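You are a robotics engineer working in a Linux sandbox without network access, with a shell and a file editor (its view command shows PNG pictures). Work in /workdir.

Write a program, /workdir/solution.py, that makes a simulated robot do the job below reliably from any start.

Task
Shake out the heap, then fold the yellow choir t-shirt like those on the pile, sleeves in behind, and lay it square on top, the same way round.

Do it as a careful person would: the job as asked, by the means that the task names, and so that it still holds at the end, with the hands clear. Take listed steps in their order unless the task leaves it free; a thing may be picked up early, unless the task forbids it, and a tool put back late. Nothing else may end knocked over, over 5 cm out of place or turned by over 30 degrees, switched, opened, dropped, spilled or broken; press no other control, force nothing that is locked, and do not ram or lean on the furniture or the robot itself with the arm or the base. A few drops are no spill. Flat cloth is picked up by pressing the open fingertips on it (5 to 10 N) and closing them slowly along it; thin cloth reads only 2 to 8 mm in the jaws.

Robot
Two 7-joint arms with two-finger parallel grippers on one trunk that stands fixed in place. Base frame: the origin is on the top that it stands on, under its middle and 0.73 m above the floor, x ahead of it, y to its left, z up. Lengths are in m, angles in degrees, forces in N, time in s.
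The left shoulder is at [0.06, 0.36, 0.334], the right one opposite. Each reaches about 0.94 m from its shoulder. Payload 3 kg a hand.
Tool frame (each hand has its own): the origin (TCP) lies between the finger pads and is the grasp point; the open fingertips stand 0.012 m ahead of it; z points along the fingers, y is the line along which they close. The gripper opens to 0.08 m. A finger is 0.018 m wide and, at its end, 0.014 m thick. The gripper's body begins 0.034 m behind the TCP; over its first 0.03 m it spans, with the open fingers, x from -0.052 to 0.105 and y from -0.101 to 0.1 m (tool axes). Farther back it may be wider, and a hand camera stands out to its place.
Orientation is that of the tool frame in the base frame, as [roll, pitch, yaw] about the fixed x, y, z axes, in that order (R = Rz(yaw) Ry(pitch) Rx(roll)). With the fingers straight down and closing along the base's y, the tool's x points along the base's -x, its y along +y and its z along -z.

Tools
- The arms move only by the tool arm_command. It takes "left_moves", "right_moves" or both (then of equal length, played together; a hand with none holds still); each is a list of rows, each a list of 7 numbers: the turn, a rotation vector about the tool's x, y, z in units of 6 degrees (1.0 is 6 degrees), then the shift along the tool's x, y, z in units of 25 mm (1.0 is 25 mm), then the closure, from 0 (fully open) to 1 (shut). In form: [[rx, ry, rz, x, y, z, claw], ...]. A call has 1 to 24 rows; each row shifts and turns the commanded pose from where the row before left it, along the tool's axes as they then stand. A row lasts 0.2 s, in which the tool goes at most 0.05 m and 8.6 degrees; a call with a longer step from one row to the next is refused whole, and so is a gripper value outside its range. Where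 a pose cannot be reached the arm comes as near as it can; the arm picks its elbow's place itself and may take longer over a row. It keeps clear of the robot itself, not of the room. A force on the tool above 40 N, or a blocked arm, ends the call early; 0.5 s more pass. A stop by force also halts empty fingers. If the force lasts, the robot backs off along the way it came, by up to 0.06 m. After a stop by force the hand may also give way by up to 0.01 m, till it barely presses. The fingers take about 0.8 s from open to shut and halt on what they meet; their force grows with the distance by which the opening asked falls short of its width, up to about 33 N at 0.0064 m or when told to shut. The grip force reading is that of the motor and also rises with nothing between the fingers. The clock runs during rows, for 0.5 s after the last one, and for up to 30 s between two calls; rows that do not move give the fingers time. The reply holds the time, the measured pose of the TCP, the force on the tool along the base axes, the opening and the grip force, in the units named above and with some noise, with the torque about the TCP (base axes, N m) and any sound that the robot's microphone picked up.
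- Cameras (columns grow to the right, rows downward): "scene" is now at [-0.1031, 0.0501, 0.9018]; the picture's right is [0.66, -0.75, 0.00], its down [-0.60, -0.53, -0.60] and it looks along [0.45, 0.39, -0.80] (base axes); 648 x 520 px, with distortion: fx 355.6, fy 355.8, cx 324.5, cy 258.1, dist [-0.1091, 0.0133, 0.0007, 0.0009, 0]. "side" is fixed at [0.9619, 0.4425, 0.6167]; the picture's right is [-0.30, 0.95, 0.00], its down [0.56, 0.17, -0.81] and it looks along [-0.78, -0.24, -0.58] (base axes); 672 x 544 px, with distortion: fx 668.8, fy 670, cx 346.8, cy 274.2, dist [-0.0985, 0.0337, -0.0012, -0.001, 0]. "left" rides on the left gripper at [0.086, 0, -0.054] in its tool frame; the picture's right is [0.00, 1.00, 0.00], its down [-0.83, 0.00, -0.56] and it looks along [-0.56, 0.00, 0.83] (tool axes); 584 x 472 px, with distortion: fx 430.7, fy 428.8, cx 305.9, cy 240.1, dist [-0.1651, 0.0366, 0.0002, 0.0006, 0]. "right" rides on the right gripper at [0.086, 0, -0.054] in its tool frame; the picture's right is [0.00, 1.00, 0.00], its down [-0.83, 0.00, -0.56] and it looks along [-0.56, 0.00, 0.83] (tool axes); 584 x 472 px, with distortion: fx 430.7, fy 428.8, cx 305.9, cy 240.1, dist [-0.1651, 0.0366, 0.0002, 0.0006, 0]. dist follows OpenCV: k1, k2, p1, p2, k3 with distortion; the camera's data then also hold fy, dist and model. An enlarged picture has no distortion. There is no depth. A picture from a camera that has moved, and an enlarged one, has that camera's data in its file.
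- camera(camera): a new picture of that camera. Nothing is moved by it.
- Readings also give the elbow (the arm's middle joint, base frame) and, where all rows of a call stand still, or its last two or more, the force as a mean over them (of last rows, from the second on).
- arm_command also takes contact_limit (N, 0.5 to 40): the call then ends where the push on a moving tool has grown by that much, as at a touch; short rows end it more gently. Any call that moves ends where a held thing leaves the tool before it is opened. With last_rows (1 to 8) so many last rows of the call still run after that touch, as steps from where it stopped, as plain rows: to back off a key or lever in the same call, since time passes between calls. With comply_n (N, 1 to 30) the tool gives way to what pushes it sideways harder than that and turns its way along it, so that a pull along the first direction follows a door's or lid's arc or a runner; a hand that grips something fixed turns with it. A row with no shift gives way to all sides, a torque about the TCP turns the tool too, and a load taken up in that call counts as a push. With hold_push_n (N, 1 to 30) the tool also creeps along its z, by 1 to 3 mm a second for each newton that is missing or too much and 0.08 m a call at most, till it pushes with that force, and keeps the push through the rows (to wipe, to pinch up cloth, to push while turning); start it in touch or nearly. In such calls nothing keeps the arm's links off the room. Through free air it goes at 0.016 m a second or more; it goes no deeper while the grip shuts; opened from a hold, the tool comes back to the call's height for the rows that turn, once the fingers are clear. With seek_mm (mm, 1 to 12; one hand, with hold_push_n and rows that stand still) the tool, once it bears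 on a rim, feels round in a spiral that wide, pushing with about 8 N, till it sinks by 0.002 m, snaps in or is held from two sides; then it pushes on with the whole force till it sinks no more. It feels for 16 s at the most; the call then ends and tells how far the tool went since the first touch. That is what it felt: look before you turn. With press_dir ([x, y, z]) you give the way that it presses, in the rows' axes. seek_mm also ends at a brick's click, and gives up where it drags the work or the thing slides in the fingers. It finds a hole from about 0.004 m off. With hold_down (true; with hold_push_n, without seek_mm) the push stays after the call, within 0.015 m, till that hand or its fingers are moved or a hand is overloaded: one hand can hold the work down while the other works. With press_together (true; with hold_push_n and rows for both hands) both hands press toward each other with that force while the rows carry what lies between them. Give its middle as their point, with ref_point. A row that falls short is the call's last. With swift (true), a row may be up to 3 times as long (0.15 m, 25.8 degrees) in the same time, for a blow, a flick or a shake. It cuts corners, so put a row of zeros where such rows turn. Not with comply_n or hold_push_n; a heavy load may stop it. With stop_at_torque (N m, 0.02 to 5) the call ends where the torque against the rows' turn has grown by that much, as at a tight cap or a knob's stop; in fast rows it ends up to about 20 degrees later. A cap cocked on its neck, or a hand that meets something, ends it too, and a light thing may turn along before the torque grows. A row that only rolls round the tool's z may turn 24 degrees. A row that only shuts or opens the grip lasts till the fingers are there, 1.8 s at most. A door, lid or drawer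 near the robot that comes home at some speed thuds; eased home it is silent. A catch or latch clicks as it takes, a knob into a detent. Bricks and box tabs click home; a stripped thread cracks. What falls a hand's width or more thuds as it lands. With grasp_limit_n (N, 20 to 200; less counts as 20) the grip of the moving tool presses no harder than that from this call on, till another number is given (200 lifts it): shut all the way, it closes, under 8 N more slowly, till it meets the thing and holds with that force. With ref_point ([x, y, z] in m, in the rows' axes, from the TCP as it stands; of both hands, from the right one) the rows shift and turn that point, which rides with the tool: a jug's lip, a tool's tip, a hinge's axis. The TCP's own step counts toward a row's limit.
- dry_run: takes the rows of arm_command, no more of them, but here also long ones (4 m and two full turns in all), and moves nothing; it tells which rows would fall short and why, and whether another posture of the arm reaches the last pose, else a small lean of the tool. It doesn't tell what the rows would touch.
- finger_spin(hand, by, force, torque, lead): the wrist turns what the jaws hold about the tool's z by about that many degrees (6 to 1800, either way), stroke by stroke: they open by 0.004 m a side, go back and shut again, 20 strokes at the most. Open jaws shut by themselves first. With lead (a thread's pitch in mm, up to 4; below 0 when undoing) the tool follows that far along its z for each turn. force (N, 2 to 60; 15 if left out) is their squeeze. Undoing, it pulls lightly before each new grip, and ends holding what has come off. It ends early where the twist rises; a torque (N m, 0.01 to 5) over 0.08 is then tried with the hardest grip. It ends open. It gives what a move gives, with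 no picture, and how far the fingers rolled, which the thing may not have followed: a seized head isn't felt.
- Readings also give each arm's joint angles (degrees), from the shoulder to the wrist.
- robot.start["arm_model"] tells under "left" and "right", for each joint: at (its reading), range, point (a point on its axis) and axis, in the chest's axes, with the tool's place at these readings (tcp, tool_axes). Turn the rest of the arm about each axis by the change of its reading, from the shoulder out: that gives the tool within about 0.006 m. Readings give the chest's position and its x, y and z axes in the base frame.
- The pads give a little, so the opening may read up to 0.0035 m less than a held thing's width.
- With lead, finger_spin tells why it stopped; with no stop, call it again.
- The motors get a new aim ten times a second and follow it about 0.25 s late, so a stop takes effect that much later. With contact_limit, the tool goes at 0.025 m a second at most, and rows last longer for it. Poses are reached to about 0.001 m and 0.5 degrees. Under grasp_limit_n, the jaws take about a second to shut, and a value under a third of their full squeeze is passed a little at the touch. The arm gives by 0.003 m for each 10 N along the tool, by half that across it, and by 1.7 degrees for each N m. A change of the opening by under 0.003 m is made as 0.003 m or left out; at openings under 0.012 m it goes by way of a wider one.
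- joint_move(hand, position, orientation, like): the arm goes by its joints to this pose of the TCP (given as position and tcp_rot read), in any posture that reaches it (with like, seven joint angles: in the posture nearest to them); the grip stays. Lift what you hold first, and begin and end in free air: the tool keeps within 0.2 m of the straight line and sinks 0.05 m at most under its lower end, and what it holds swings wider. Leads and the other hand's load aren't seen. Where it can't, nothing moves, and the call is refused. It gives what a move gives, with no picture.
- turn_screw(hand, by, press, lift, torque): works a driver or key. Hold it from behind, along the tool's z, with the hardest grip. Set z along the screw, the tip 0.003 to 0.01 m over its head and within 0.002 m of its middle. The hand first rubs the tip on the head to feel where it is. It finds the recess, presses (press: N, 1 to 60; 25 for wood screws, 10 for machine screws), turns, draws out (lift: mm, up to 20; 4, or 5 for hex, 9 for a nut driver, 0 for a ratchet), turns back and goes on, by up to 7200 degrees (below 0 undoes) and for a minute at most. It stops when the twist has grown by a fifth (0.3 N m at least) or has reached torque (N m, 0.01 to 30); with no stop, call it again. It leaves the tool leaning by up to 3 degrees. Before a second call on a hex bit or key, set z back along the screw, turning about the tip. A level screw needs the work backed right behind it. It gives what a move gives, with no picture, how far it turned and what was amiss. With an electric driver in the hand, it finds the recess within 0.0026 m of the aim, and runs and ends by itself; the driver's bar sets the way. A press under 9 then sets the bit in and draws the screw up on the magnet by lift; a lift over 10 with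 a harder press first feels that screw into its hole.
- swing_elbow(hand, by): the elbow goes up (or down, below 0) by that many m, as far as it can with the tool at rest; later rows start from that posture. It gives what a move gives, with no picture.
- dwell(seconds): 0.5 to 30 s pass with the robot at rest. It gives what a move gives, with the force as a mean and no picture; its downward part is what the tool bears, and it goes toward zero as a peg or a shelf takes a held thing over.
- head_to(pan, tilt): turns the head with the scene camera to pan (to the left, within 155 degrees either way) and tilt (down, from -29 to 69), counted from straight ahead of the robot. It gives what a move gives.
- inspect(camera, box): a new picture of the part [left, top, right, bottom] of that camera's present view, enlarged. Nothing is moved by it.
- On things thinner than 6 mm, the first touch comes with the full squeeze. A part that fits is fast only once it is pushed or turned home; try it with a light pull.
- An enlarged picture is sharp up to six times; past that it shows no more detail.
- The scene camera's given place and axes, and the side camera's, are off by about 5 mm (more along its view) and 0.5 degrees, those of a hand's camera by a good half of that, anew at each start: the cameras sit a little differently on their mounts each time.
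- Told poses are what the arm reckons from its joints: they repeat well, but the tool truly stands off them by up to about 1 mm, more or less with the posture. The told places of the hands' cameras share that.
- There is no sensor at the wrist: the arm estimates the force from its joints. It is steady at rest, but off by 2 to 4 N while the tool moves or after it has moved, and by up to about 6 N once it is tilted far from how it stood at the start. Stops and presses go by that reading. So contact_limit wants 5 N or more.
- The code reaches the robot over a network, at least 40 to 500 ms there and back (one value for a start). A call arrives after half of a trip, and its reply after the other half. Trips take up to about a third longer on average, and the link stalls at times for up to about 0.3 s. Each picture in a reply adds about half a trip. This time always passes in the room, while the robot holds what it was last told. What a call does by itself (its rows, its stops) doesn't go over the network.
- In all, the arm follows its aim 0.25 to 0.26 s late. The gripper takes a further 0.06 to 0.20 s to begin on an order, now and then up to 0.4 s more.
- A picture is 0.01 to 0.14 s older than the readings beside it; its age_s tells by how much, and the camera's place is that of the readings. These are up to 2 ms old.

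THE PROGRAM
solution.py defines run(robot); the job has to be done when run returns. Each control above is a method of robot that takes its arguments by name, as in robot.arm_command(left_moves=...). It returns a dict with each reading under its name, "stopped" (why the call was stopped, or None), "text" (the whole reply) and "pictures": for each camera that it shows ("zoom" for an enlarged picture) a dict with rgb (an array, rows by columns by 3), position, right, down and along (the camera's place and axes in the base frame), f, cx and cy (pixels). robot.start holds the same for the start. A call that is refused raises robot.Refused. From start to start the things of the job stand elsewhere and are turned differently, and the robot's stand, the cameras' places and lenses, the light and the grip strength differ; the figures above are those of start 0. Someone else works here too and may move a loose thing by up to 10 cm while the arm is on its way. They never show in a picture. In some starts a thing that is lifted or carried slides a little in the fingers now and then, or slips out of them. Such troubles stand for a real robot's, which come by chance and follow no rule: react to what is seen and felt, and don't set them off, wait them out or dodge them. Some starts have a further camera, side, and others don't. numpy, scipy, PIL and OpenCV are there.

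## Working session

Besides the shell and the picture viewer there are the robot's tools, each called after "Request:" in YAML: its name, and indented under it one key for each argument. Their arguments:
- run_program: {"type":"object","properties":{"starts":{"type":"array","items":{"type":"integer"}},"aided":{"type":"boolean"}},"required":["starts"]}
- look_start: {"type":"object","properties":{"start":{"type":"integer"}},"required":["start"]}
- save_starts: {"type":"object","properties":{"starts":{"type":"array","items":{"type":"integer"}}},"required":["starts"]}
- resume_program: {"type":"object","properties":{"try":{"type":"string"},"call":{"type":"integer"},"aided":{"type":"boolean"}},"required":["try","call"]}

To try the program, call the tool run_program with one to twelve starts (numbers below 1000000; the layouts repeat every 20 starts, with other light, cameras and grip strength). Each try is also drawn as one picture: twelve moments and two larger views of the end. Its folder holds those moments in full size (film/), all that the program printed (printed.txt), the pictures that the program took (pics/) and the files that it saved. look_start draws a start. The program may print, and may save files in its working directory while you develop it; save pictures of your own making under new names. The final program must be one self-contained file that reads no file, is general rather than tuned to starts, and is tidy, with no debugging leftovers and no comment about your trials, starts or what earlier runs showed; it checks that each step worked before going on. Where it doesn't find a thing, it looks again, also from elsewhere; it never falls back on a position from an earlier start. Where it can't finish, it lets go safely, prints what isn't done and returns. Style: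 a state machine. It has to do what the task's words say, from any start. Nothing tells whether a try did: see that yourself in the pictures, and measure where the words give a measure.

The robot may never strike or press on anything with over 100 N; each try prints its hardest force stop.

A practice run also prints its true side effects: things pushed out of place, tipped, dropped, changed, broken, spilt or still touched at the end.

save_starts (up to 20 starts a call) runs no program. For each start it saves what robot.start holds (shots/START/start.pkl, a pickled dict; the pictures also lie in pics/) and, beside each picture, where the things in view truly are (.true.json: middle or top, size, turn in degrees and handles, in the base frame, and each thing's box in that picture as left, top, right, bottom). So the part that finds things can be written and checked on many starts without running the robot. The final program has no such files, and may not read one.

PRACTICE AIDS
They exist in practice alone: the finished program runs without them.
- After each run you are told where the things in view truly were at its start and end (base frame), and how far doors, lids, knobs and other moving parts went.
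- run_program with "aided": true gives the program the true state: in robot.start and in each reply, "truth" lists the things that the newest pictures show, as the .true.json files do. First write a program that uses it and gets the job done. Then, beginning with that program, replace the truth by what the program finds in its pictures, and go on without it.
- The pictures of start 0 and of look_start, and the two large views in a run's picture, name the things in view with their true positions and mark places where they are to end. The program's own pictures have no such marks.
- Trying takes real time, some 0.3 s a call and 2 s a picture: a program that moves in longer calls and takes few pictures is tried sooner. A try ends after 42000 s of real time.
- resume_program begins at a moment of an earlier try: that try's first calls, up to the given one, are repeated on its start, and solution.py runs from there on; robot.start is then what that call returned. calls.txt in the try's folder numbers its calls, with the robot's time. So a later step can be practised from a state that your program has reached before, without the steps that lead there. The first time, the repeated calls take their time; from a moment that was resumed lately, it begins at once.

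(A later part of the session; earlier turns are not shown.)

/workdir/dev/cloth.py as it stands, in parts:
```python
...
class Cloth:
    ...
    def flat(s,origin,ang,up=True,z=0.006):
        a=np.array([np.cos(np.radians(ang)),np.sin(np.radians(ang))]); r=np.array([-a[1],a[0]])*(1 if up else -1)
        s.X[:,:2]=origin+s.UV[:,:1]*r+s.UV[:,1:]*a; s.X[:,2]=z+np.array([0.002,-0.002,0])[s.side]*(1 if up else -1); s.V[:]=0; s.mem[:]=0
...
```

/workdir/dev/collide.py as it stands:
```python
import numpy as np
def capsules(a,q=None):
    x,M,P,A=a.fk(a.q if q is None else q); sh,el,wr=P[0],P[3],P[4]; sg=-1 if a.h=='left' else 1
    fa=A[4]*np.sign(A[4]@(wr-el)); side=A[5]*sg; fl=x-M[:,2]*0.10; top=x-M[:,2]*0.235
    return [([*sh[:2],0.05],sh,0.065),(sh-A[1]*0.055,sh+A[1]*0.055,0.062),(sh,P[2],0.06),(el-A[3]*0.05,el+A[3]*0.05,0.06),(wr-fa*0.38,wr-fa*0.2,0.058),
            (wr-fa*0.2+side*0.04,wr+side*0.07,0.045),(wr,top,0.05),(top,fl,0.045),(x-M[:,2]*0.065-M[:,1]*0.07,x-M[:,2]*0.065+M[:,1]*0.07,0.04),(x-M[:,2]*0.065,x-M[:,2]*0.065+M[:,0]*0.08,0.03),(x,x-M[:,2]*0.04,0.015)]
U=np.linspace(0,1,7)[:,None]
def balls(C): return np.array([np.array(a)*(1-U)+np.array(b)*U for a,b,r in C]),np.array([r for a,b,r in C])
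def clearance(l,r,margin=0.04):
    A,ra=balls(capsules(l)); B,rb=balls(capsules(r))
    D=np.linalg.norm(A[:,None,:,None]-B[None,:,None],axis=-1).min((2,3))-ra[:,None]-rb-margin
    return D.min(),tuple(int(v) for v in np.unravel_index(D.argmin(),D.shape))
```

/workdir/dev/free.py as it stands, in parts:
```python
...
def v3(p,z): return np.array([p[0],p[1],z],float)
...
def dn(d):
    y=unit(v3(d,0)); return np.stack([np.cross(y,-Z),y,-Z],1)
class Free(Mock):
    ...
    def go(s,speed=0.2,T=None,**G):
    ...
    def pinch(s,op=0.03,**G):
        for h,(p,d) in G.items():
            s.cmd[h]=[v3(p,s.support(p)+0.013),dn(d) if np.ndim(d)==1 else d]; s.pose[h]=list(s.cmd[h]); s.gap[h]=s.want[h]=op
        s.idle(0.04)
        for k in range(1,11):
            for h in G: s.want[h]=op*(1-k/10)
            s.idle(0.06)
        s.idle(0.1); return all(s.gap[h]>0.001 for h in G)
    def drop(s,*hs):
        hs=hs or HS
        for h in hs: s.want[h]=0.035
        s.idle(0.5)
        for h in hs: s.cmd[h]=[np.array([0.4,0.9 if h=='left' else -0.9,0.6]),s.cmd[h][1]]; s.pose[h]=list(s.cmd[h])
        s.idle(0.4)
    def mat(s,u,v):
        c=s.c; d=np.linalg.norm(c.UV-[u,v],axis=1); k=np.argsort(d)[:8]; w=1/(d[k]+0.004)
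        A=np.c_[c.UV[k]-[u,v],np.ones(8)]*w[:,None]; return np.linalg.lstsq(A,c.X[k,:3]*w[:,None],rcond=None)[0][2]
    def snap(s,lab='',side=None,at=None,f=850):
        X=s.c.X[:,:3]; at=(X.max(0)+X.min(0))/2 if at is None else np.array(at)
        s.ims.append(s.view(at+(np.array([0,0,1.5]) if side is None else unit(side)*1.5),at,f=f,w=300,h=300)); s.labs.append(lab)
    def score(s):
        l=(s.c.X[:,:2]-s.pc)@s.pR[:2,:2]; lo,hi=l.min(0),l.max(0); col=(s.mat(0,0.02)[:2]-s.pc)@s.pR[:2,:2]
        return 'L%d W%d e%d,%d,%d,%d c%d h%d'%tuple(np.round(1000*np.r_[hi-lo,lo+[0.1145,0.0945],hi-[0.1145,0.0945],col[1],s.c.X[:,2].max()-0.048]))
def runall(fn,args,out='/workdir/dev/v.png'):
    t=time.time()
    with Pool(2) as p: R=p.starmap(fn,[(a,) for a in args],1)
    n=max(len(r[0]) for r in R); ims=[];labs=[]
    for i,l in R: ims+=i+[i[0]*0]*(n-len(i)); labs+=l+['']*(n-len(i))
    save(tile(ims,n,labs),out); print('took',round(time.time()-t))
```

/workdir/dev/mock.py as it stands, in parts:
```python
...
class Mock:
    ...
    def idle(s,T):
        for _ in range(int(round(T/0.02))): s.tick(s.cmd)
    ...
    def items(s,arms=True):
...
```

```bash
cd /workdir/dev; sed -i 's/margin=0.04/margin=0.022/' collide.py; cat > /tmp/m/f4.py <<'EOF'
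import sys; sys.path.insert(0,'/workdir/dev')
from free import *
O=np.array([0.30,-0.05]); at=lambda u,v,z=0:np.array([O[0]+u,O[1]-v,z])
def half(s,V):
    U=(0.10,-0.10); v0=0.037; vf=V.get('vf',0.225); r=vf-v0
    s.pinch(0.03,**{h:(at(u,v0),[0,1]) for h,u in zip(HS,U)})
    arc=lambda u,th:at(u,vf-r*np.cos(np.radians(th)),0.022+r*np.sin(np.radians(th))*0.8)
    s.go(speed=0.15,**{h:[arc(u,t) for t in range(30,181,30)] for h,u in zip(HS,U)}); s.drop(); s.snap('half',at=at(0,0.3))
def trial(V):
    s=Free(3,heap=False,wide=True,layers='all',**V.get('k',{})); s.c.flat(O,-90,up=False); s.idle(0.3)
    half(s,V); X=s.c.X; vf=O[1]-X[:,1].max()+0.012; vc=O[1]-s.mat(0.09,0.021)[1]-0.014; w=0.09; L=vc-vf
    s.pinch(0.04,left=(at(-w,vf),[1,0]),right=(at(-w,vc),[1,0]))
    s.go(left=[at(-w,vf,0.42)],right=[at(-w,vc,0.42)]); s.snap('hang',side=[-0.6,-1,0.3])
    P=lambda a,u,z:v3(s.pc+s.pR[:2,:2]@[a,-u],z+0.048); A={'left':0.1,'right':0.1-L}
    s.go(**{h:[(P(a,0.08,0.42),dn(s.pR[:2,1]))] for h,a in A.items()}); s.idle(0.6)
    both=lambda W,**k:s.go(**k,**{h:[P(a,u,z) for u,z in W] for h,a in A.items()})
    both(V['path'][0],speed=0.12); s.snap('mid',side=[1,0.1,0.2],f=1200)
    both(V['path'][1],speed=0.12); s.snap('end',side=[1,0.1,0.2],f=1400); s.drop(); s.snap(s.score(),f=1400,at=v3(s.pc,0.05)); s.snap('',side=[0.5,-1,0.5],f=1400)
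    return s.ims,s.labs
p2=[[(0.08,0.345),(-0.05,0.26),(-0.14,0.17)],[(-0.05,0.17),(0.03,0.12),(0.085,0.03)]]
p3=[[(0.07,0.335),(-0.04,0.26),(-0.13,0.16)],[(-0.04,0.16),(0.035,0.11),(0.085,0.035)]]
if __name__=='__main__': runall(trial,[dict(path=p,k=dict(bend=b)) for p in(p2,p3) for b in(0.012,0.018)])
EOF
python3 /tmp/m/f4.py
```

```text
took 26
```

View /workdir/dev/v.png

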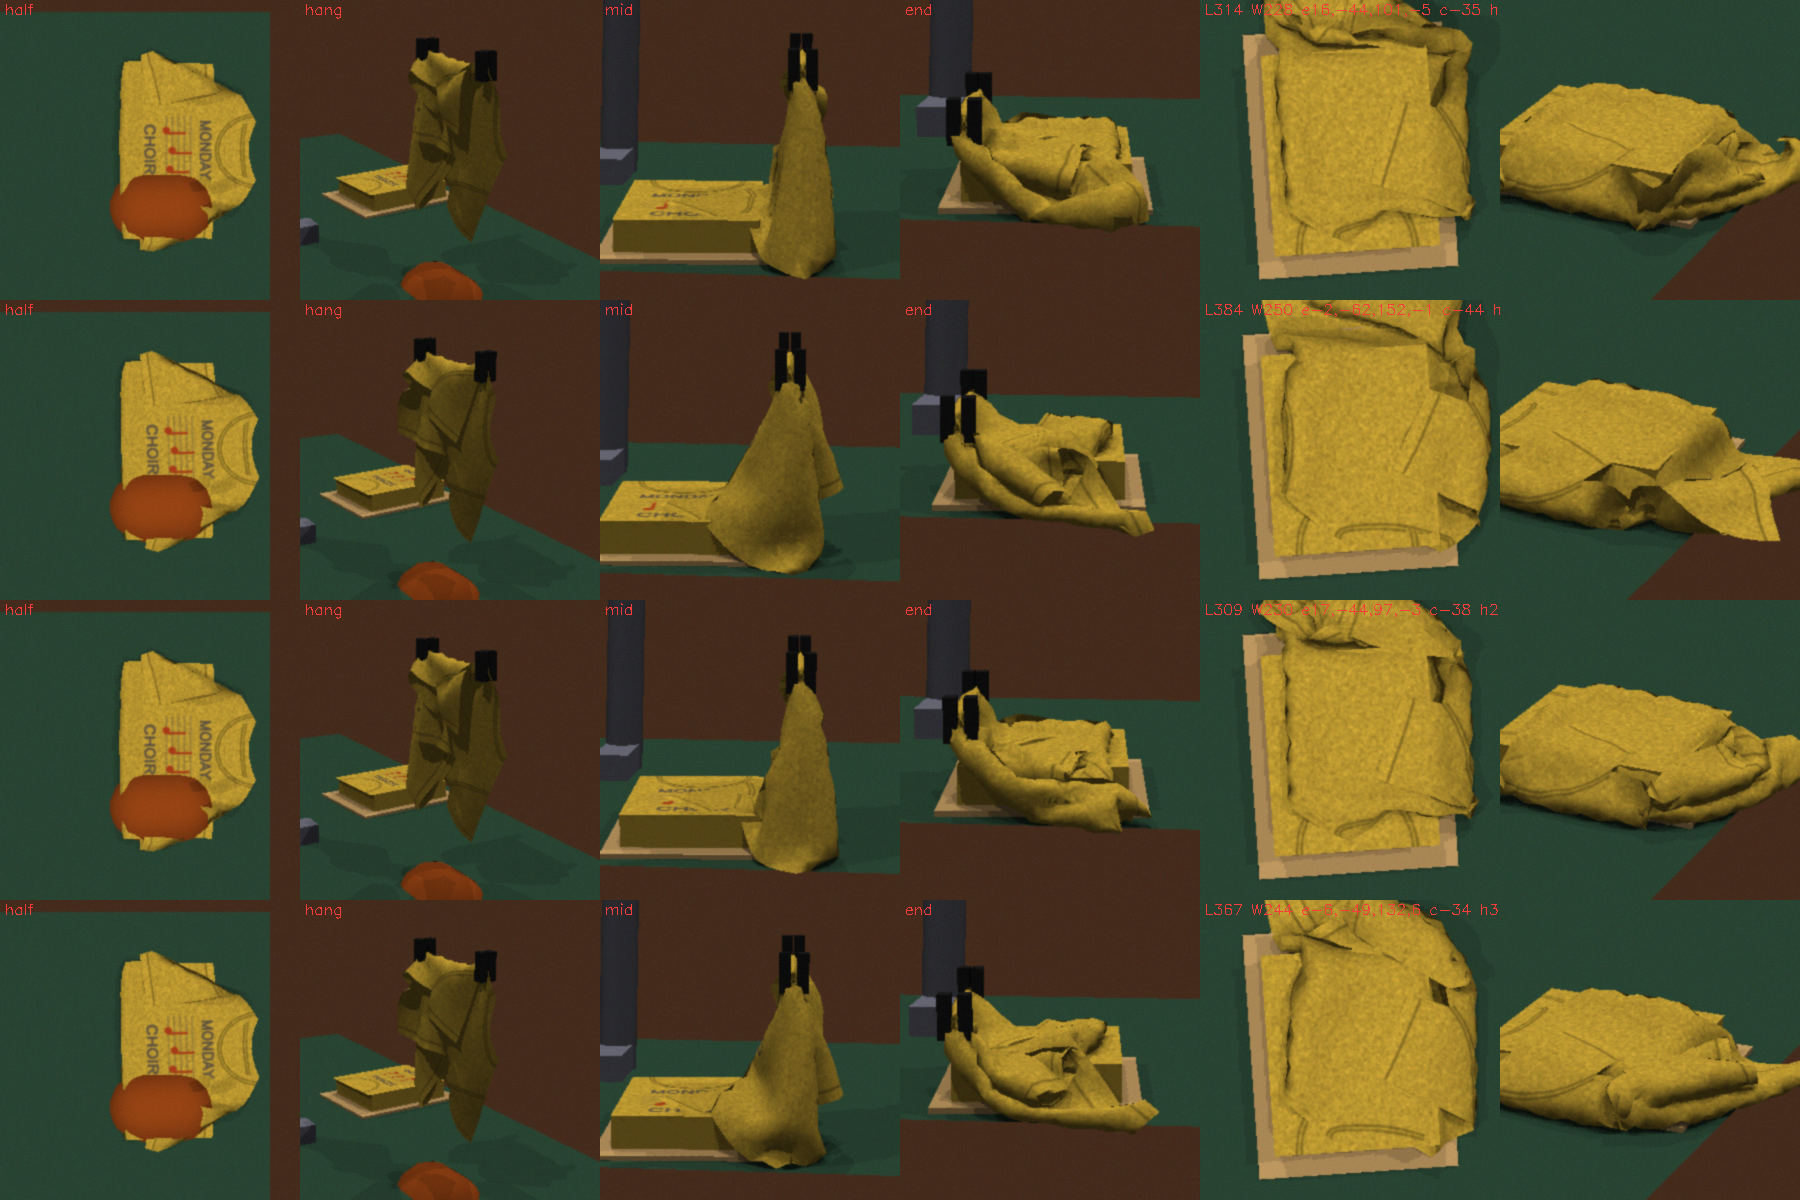

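```bash
cd /workdir/dev; cat > /tmp/m/f4.py <<'EOF'
import sys; sys.path.insert(0,'/workdir/dev')
from free import *
O=np.array([0.36,-0.5]); at=lambda u,v,z=0:np.array([O[0]+u,O[1]+v,z])
def half(s,V):
    U=(0.148,-0.148); vf=V.get('vf',0.222)
    s.pinch(0.03,**{h:(at(u,vf),[0,1]) for h,u in zip(HS,U)})
    s.go(speed=0.15,**{h:[at(u,vf,0.25),at(u,vf+0.02,0.22),at(u,vf+0.12,0.15),at(u,vf+0.24,0.03)] for h,u in zip(HS,U)}); s.drop(); s.snap('half')
def trial(V):
    s=Free(3,heap=False,wide=True,layers='all',**V.get('k',{})); s.c.flat(O,90,up=True); s.idle(0.3)
    half(s,V); X=s.c.X; vf=X[:,1].max()-O[1]-0.012; vc=s.mat(0.09,0.021)[1]-O[1]+0.014; w=0.09; L=vf-vc
    s.pinch(0.04,left=(at(w,vf),[1,0]),right=(at(w,vc),[1,0]))
    s.go(left=[at(w,vf,0.42)],right=[at(w,vc,0.42)]); s.snap('hang',side=[-0.6,-1,0.3])
    P=lambda a,u,z:v3(s.pc+s.pR[:2,:2]@[a,-u],z+0.048); A={'left':0.1,'right':0.1-L}
    s.go(**{h:[(P(a,0.08,0.42),dn(-s.pR[:2,1]))] for h,a in A.items()}); s.idle(0.6)
    both=lambda W,**k:s.go(**k,**{h:[P(a,u,z) for u,z in W] for h,a in A.items()})
    both(V['path'][0],speed=0.12); s.snap('mid',side=[1,0.1,0.2],f=1200)
    both(V['path'][1],speed=0.12); s.snap('end',side=[1,0.1,0.2],f=1400); s.drop(); s.snap(s.score(),f=1400,at=v3(s.pc,0.05)); s.snap('',side=[0.5,-1,0.5],f=1400)
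    print(s.score())
    return s.ims,s.labs
p2=[[(0.08,0.345),(-0.05,0.26),(-0.14,0.17)],[(-0.05,0.17),(0.03,0.12),(0.085,0.03)]]
p3=[[(0.07,0.335),(-0.02,0.26),(-0.10,0.17)],[(-0.03,0.16),(0.04,0.11),(0.085,0.035)]]
if __name__=='__main__': runall(trial,[dict(path=p,k=dict(bend=b)) for p in(p2,p3) for b in(0.012,0.018)])
EOF
python3 /tmp/m/f4.py
```

```text
took 25
```

View /workdir/dev/v.png

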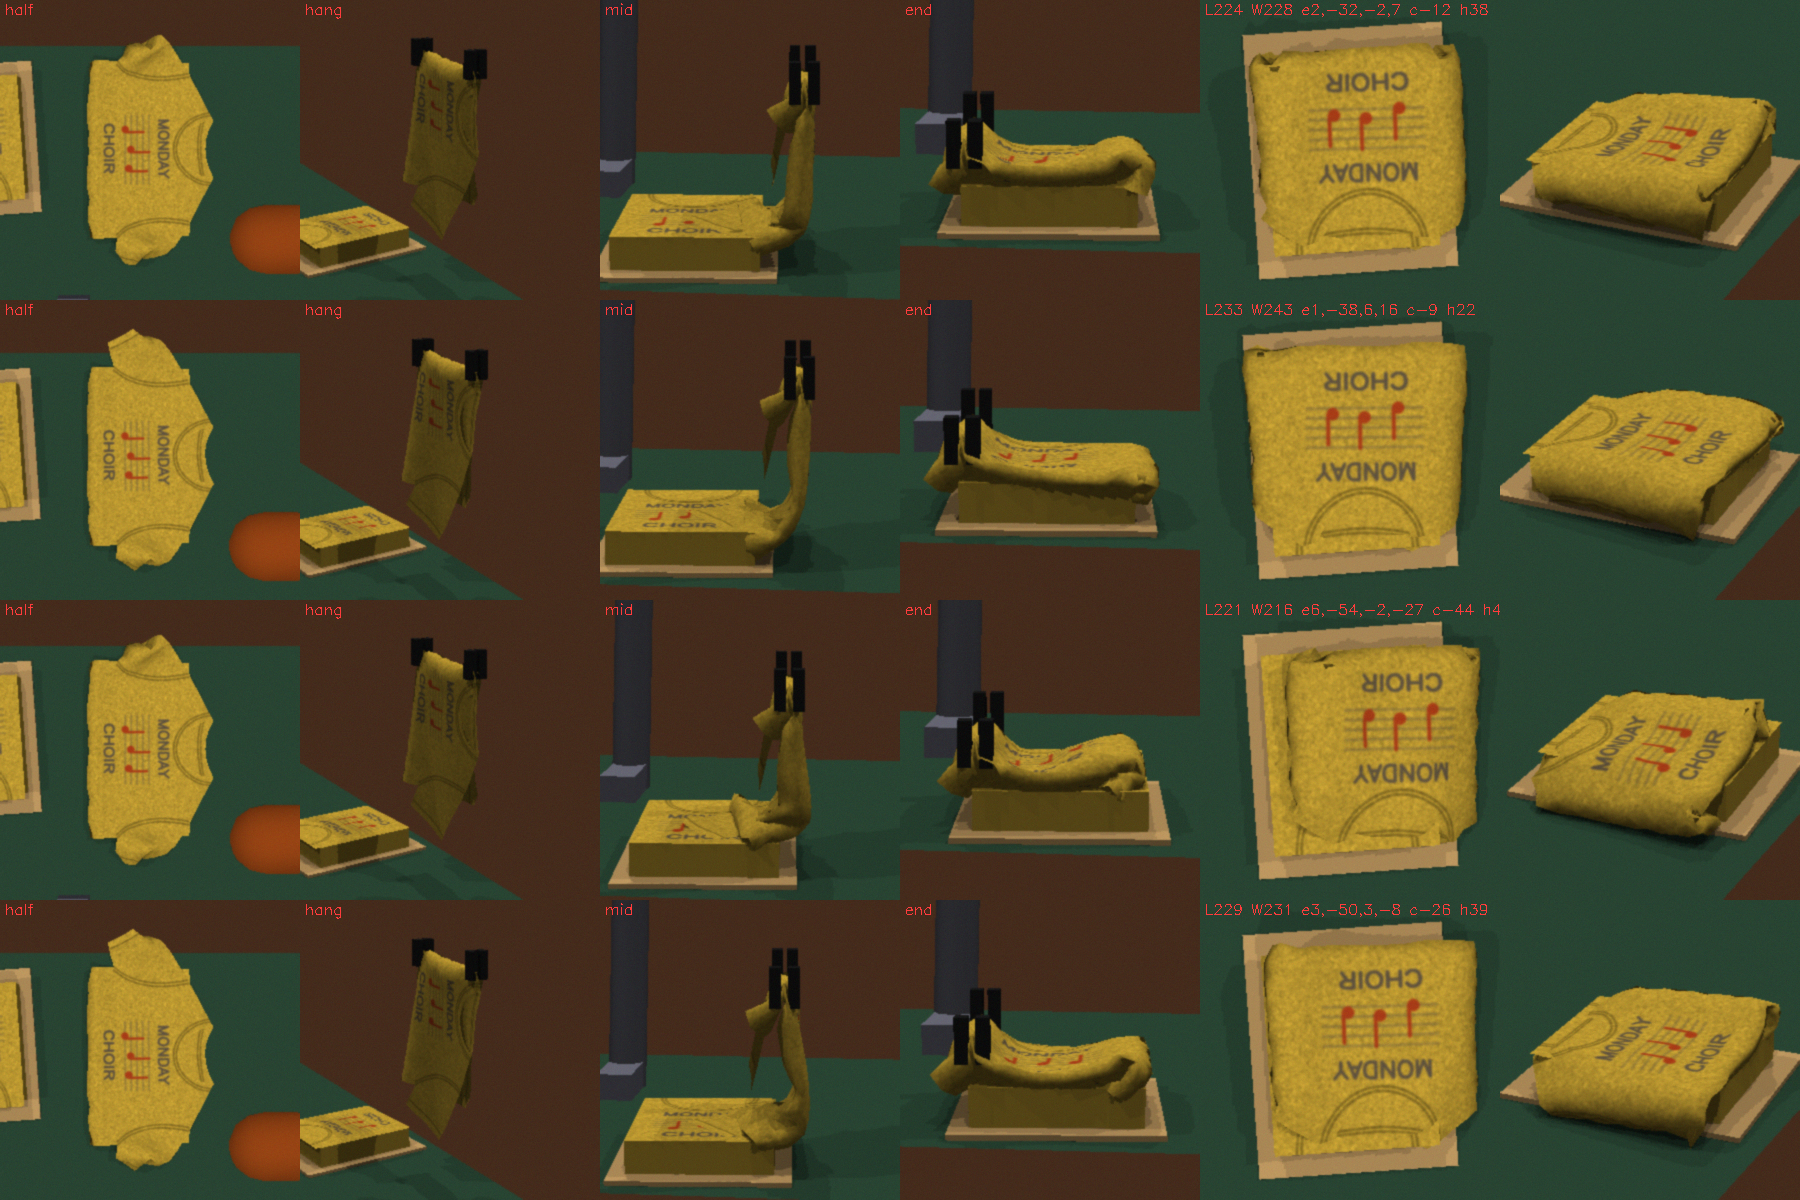

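```bash
cd /workdir/dev; cat > /tmp/m/f5.py <<'EOF'
import sys; sys.path.insert(0,'/workdir/dev'); sys.path.insert(0,'/tmp/m')
from f4 import *
import copy
KS=[dict(bend=0.012,mu=0.6),dict(bend=0.018,mu=0.6),dict(bend=0.015,mu=0.4,thick=0.0025),dict(bend=0.015,mu=0.9)]
cache={}
def hung(k,w):
    if (k,w) not in cache:
        s=Free(3,heap=False,wide=True,layers='all',**KS[k]); s.c.flat(O,90,up=True); s.idle(0.3); s.snap=lambda *a,**k:0
        for o in s.OB[:1]: o[0,3]=KS[k]['mu']
        half(s,{}); X=s.c.X; vf=X[:,1].max()-O[1]-0.012; vc=s.mat(w,0.021)[1]-O[1]+0.014; s.L=vf-vc
        s.pinch(0.04,left=(at(w,vf),[1,0]),right=(at(w,vc),[1,0]))
        s.go(left=[at(w,vf,0.42)],right=[at(w,vc,0.42)]); s.A={'left':0.1,'right':0.1-s.L}
        s.go(**{h:[(P(s,a,0.08,0.40),dn(-s.pR[:2,1]))] for h,a in s.A.items()}); s.idle(1.5); del s.snap; cache[k,w]=s
    return copy.deepcopy(cache[k,w])
P=lambda s,a,u,z:v3(s.pc+s.pR[:2,:2]@[a,-u],z+0.048)
def lay(V):
    s=hung(V['k'],V['w']); both=lambda W,**k:s.go(**k,**{h:[P(s,a,u,z) for u,z in W] for h,a in s.A.items()})
    n=V.get('n',2); sp=V.get('sp',0.12)
    both(V['path'][:n],speed=sp); s.snap('mid',side=[1,0.1,0.15],f=1000,at=v3(s.pc,0.13))
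    both(V['path'][n:n+1],speed=sp); s.snap('mid',side=[1,0.1,0.15],f=1200,at=v3(s.pc,0.1))
    both(V['path'][n+1:],speed=sp); s.snap('end',side=[1,0.1,0.15],f=1400,at=v3(s.pc,0.07)); s.drop(); s.snap(s.score(),f=1400,at=v3(s.pc,0.05)); s.snap('',side=[1,-0.1,0.15],f=1400,at=v3(s.pc,0.07)); s.snap('',side=[-1,-0.1,0.15],f=1400,at=v3(s.pc,0.07))
    print(V,s.score(),flush=True)
    return s.ims,s.labs
if __name__=='__main__':
    runall(lay,[dict(k=k,w=w,path=p) for w,p in [(0.085,[(0.07,0.335),(-0.09,0.17),(-0.02,0.085),(0.075,0.025)]),(0.075,[(0.09,0.33),(-0.08,0.16),(-0.03,0.085),(0.065,0.025)]),(0.075,[(0.09,0.33),(-0.06,0.17),(-0.01,0.08),(0.065,0.025)])] for k in (0,1)])
EOF
python3 /tmp/m/f5.py
```

```text
{'k': 0, 'w': 0.085, 'path': [(0.07, 0.335), (-0.09, 0.17), (-0.02, 0.085), (0.075, 0.025)]} L221 W207 e3,-5,-5,13 c-4 h38
{'k': 1, 'w': 0.085, 'path': [(0.07, 0.335), (-0.09, 0.17), (-0.02, 0.085), (0.075, 0.025)]} L224 W217 e3,-2,-1,26 c2 h34
{'k': 0, 'w': 0.075, 'path': [(0.09, 0.33), (-0.08, 0.16), (-0.03, 0.085), (0.065, 0.025)]} L220 W188 e7,-1,-2,-2 c0 h47
{'k': 1, 'w': 0.075, 'path': [(0.09, 0.33), (-0.08, 0.16), (-0.03, 0.085), (0.065, 0.025)]} L220 W203 e3,-17,-6,-3 c1 h44
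{'k': 0, 'w': 0.075, 'path': [(0.09, 0.33), (-0.06, 0.17), (-0.01, 0.08), (0.065, 0.025)]} L225 W190 e5,-1,0,-1 c7 h49
{'k': 1, 'w': 0.075, 'path': [(0.09, 0.33), (-0.06, 0.17), (-0.01, 0.08), (0.065, 0.025)]} L228 W201 e2,-10,1,2 c10 h42
took 32
```

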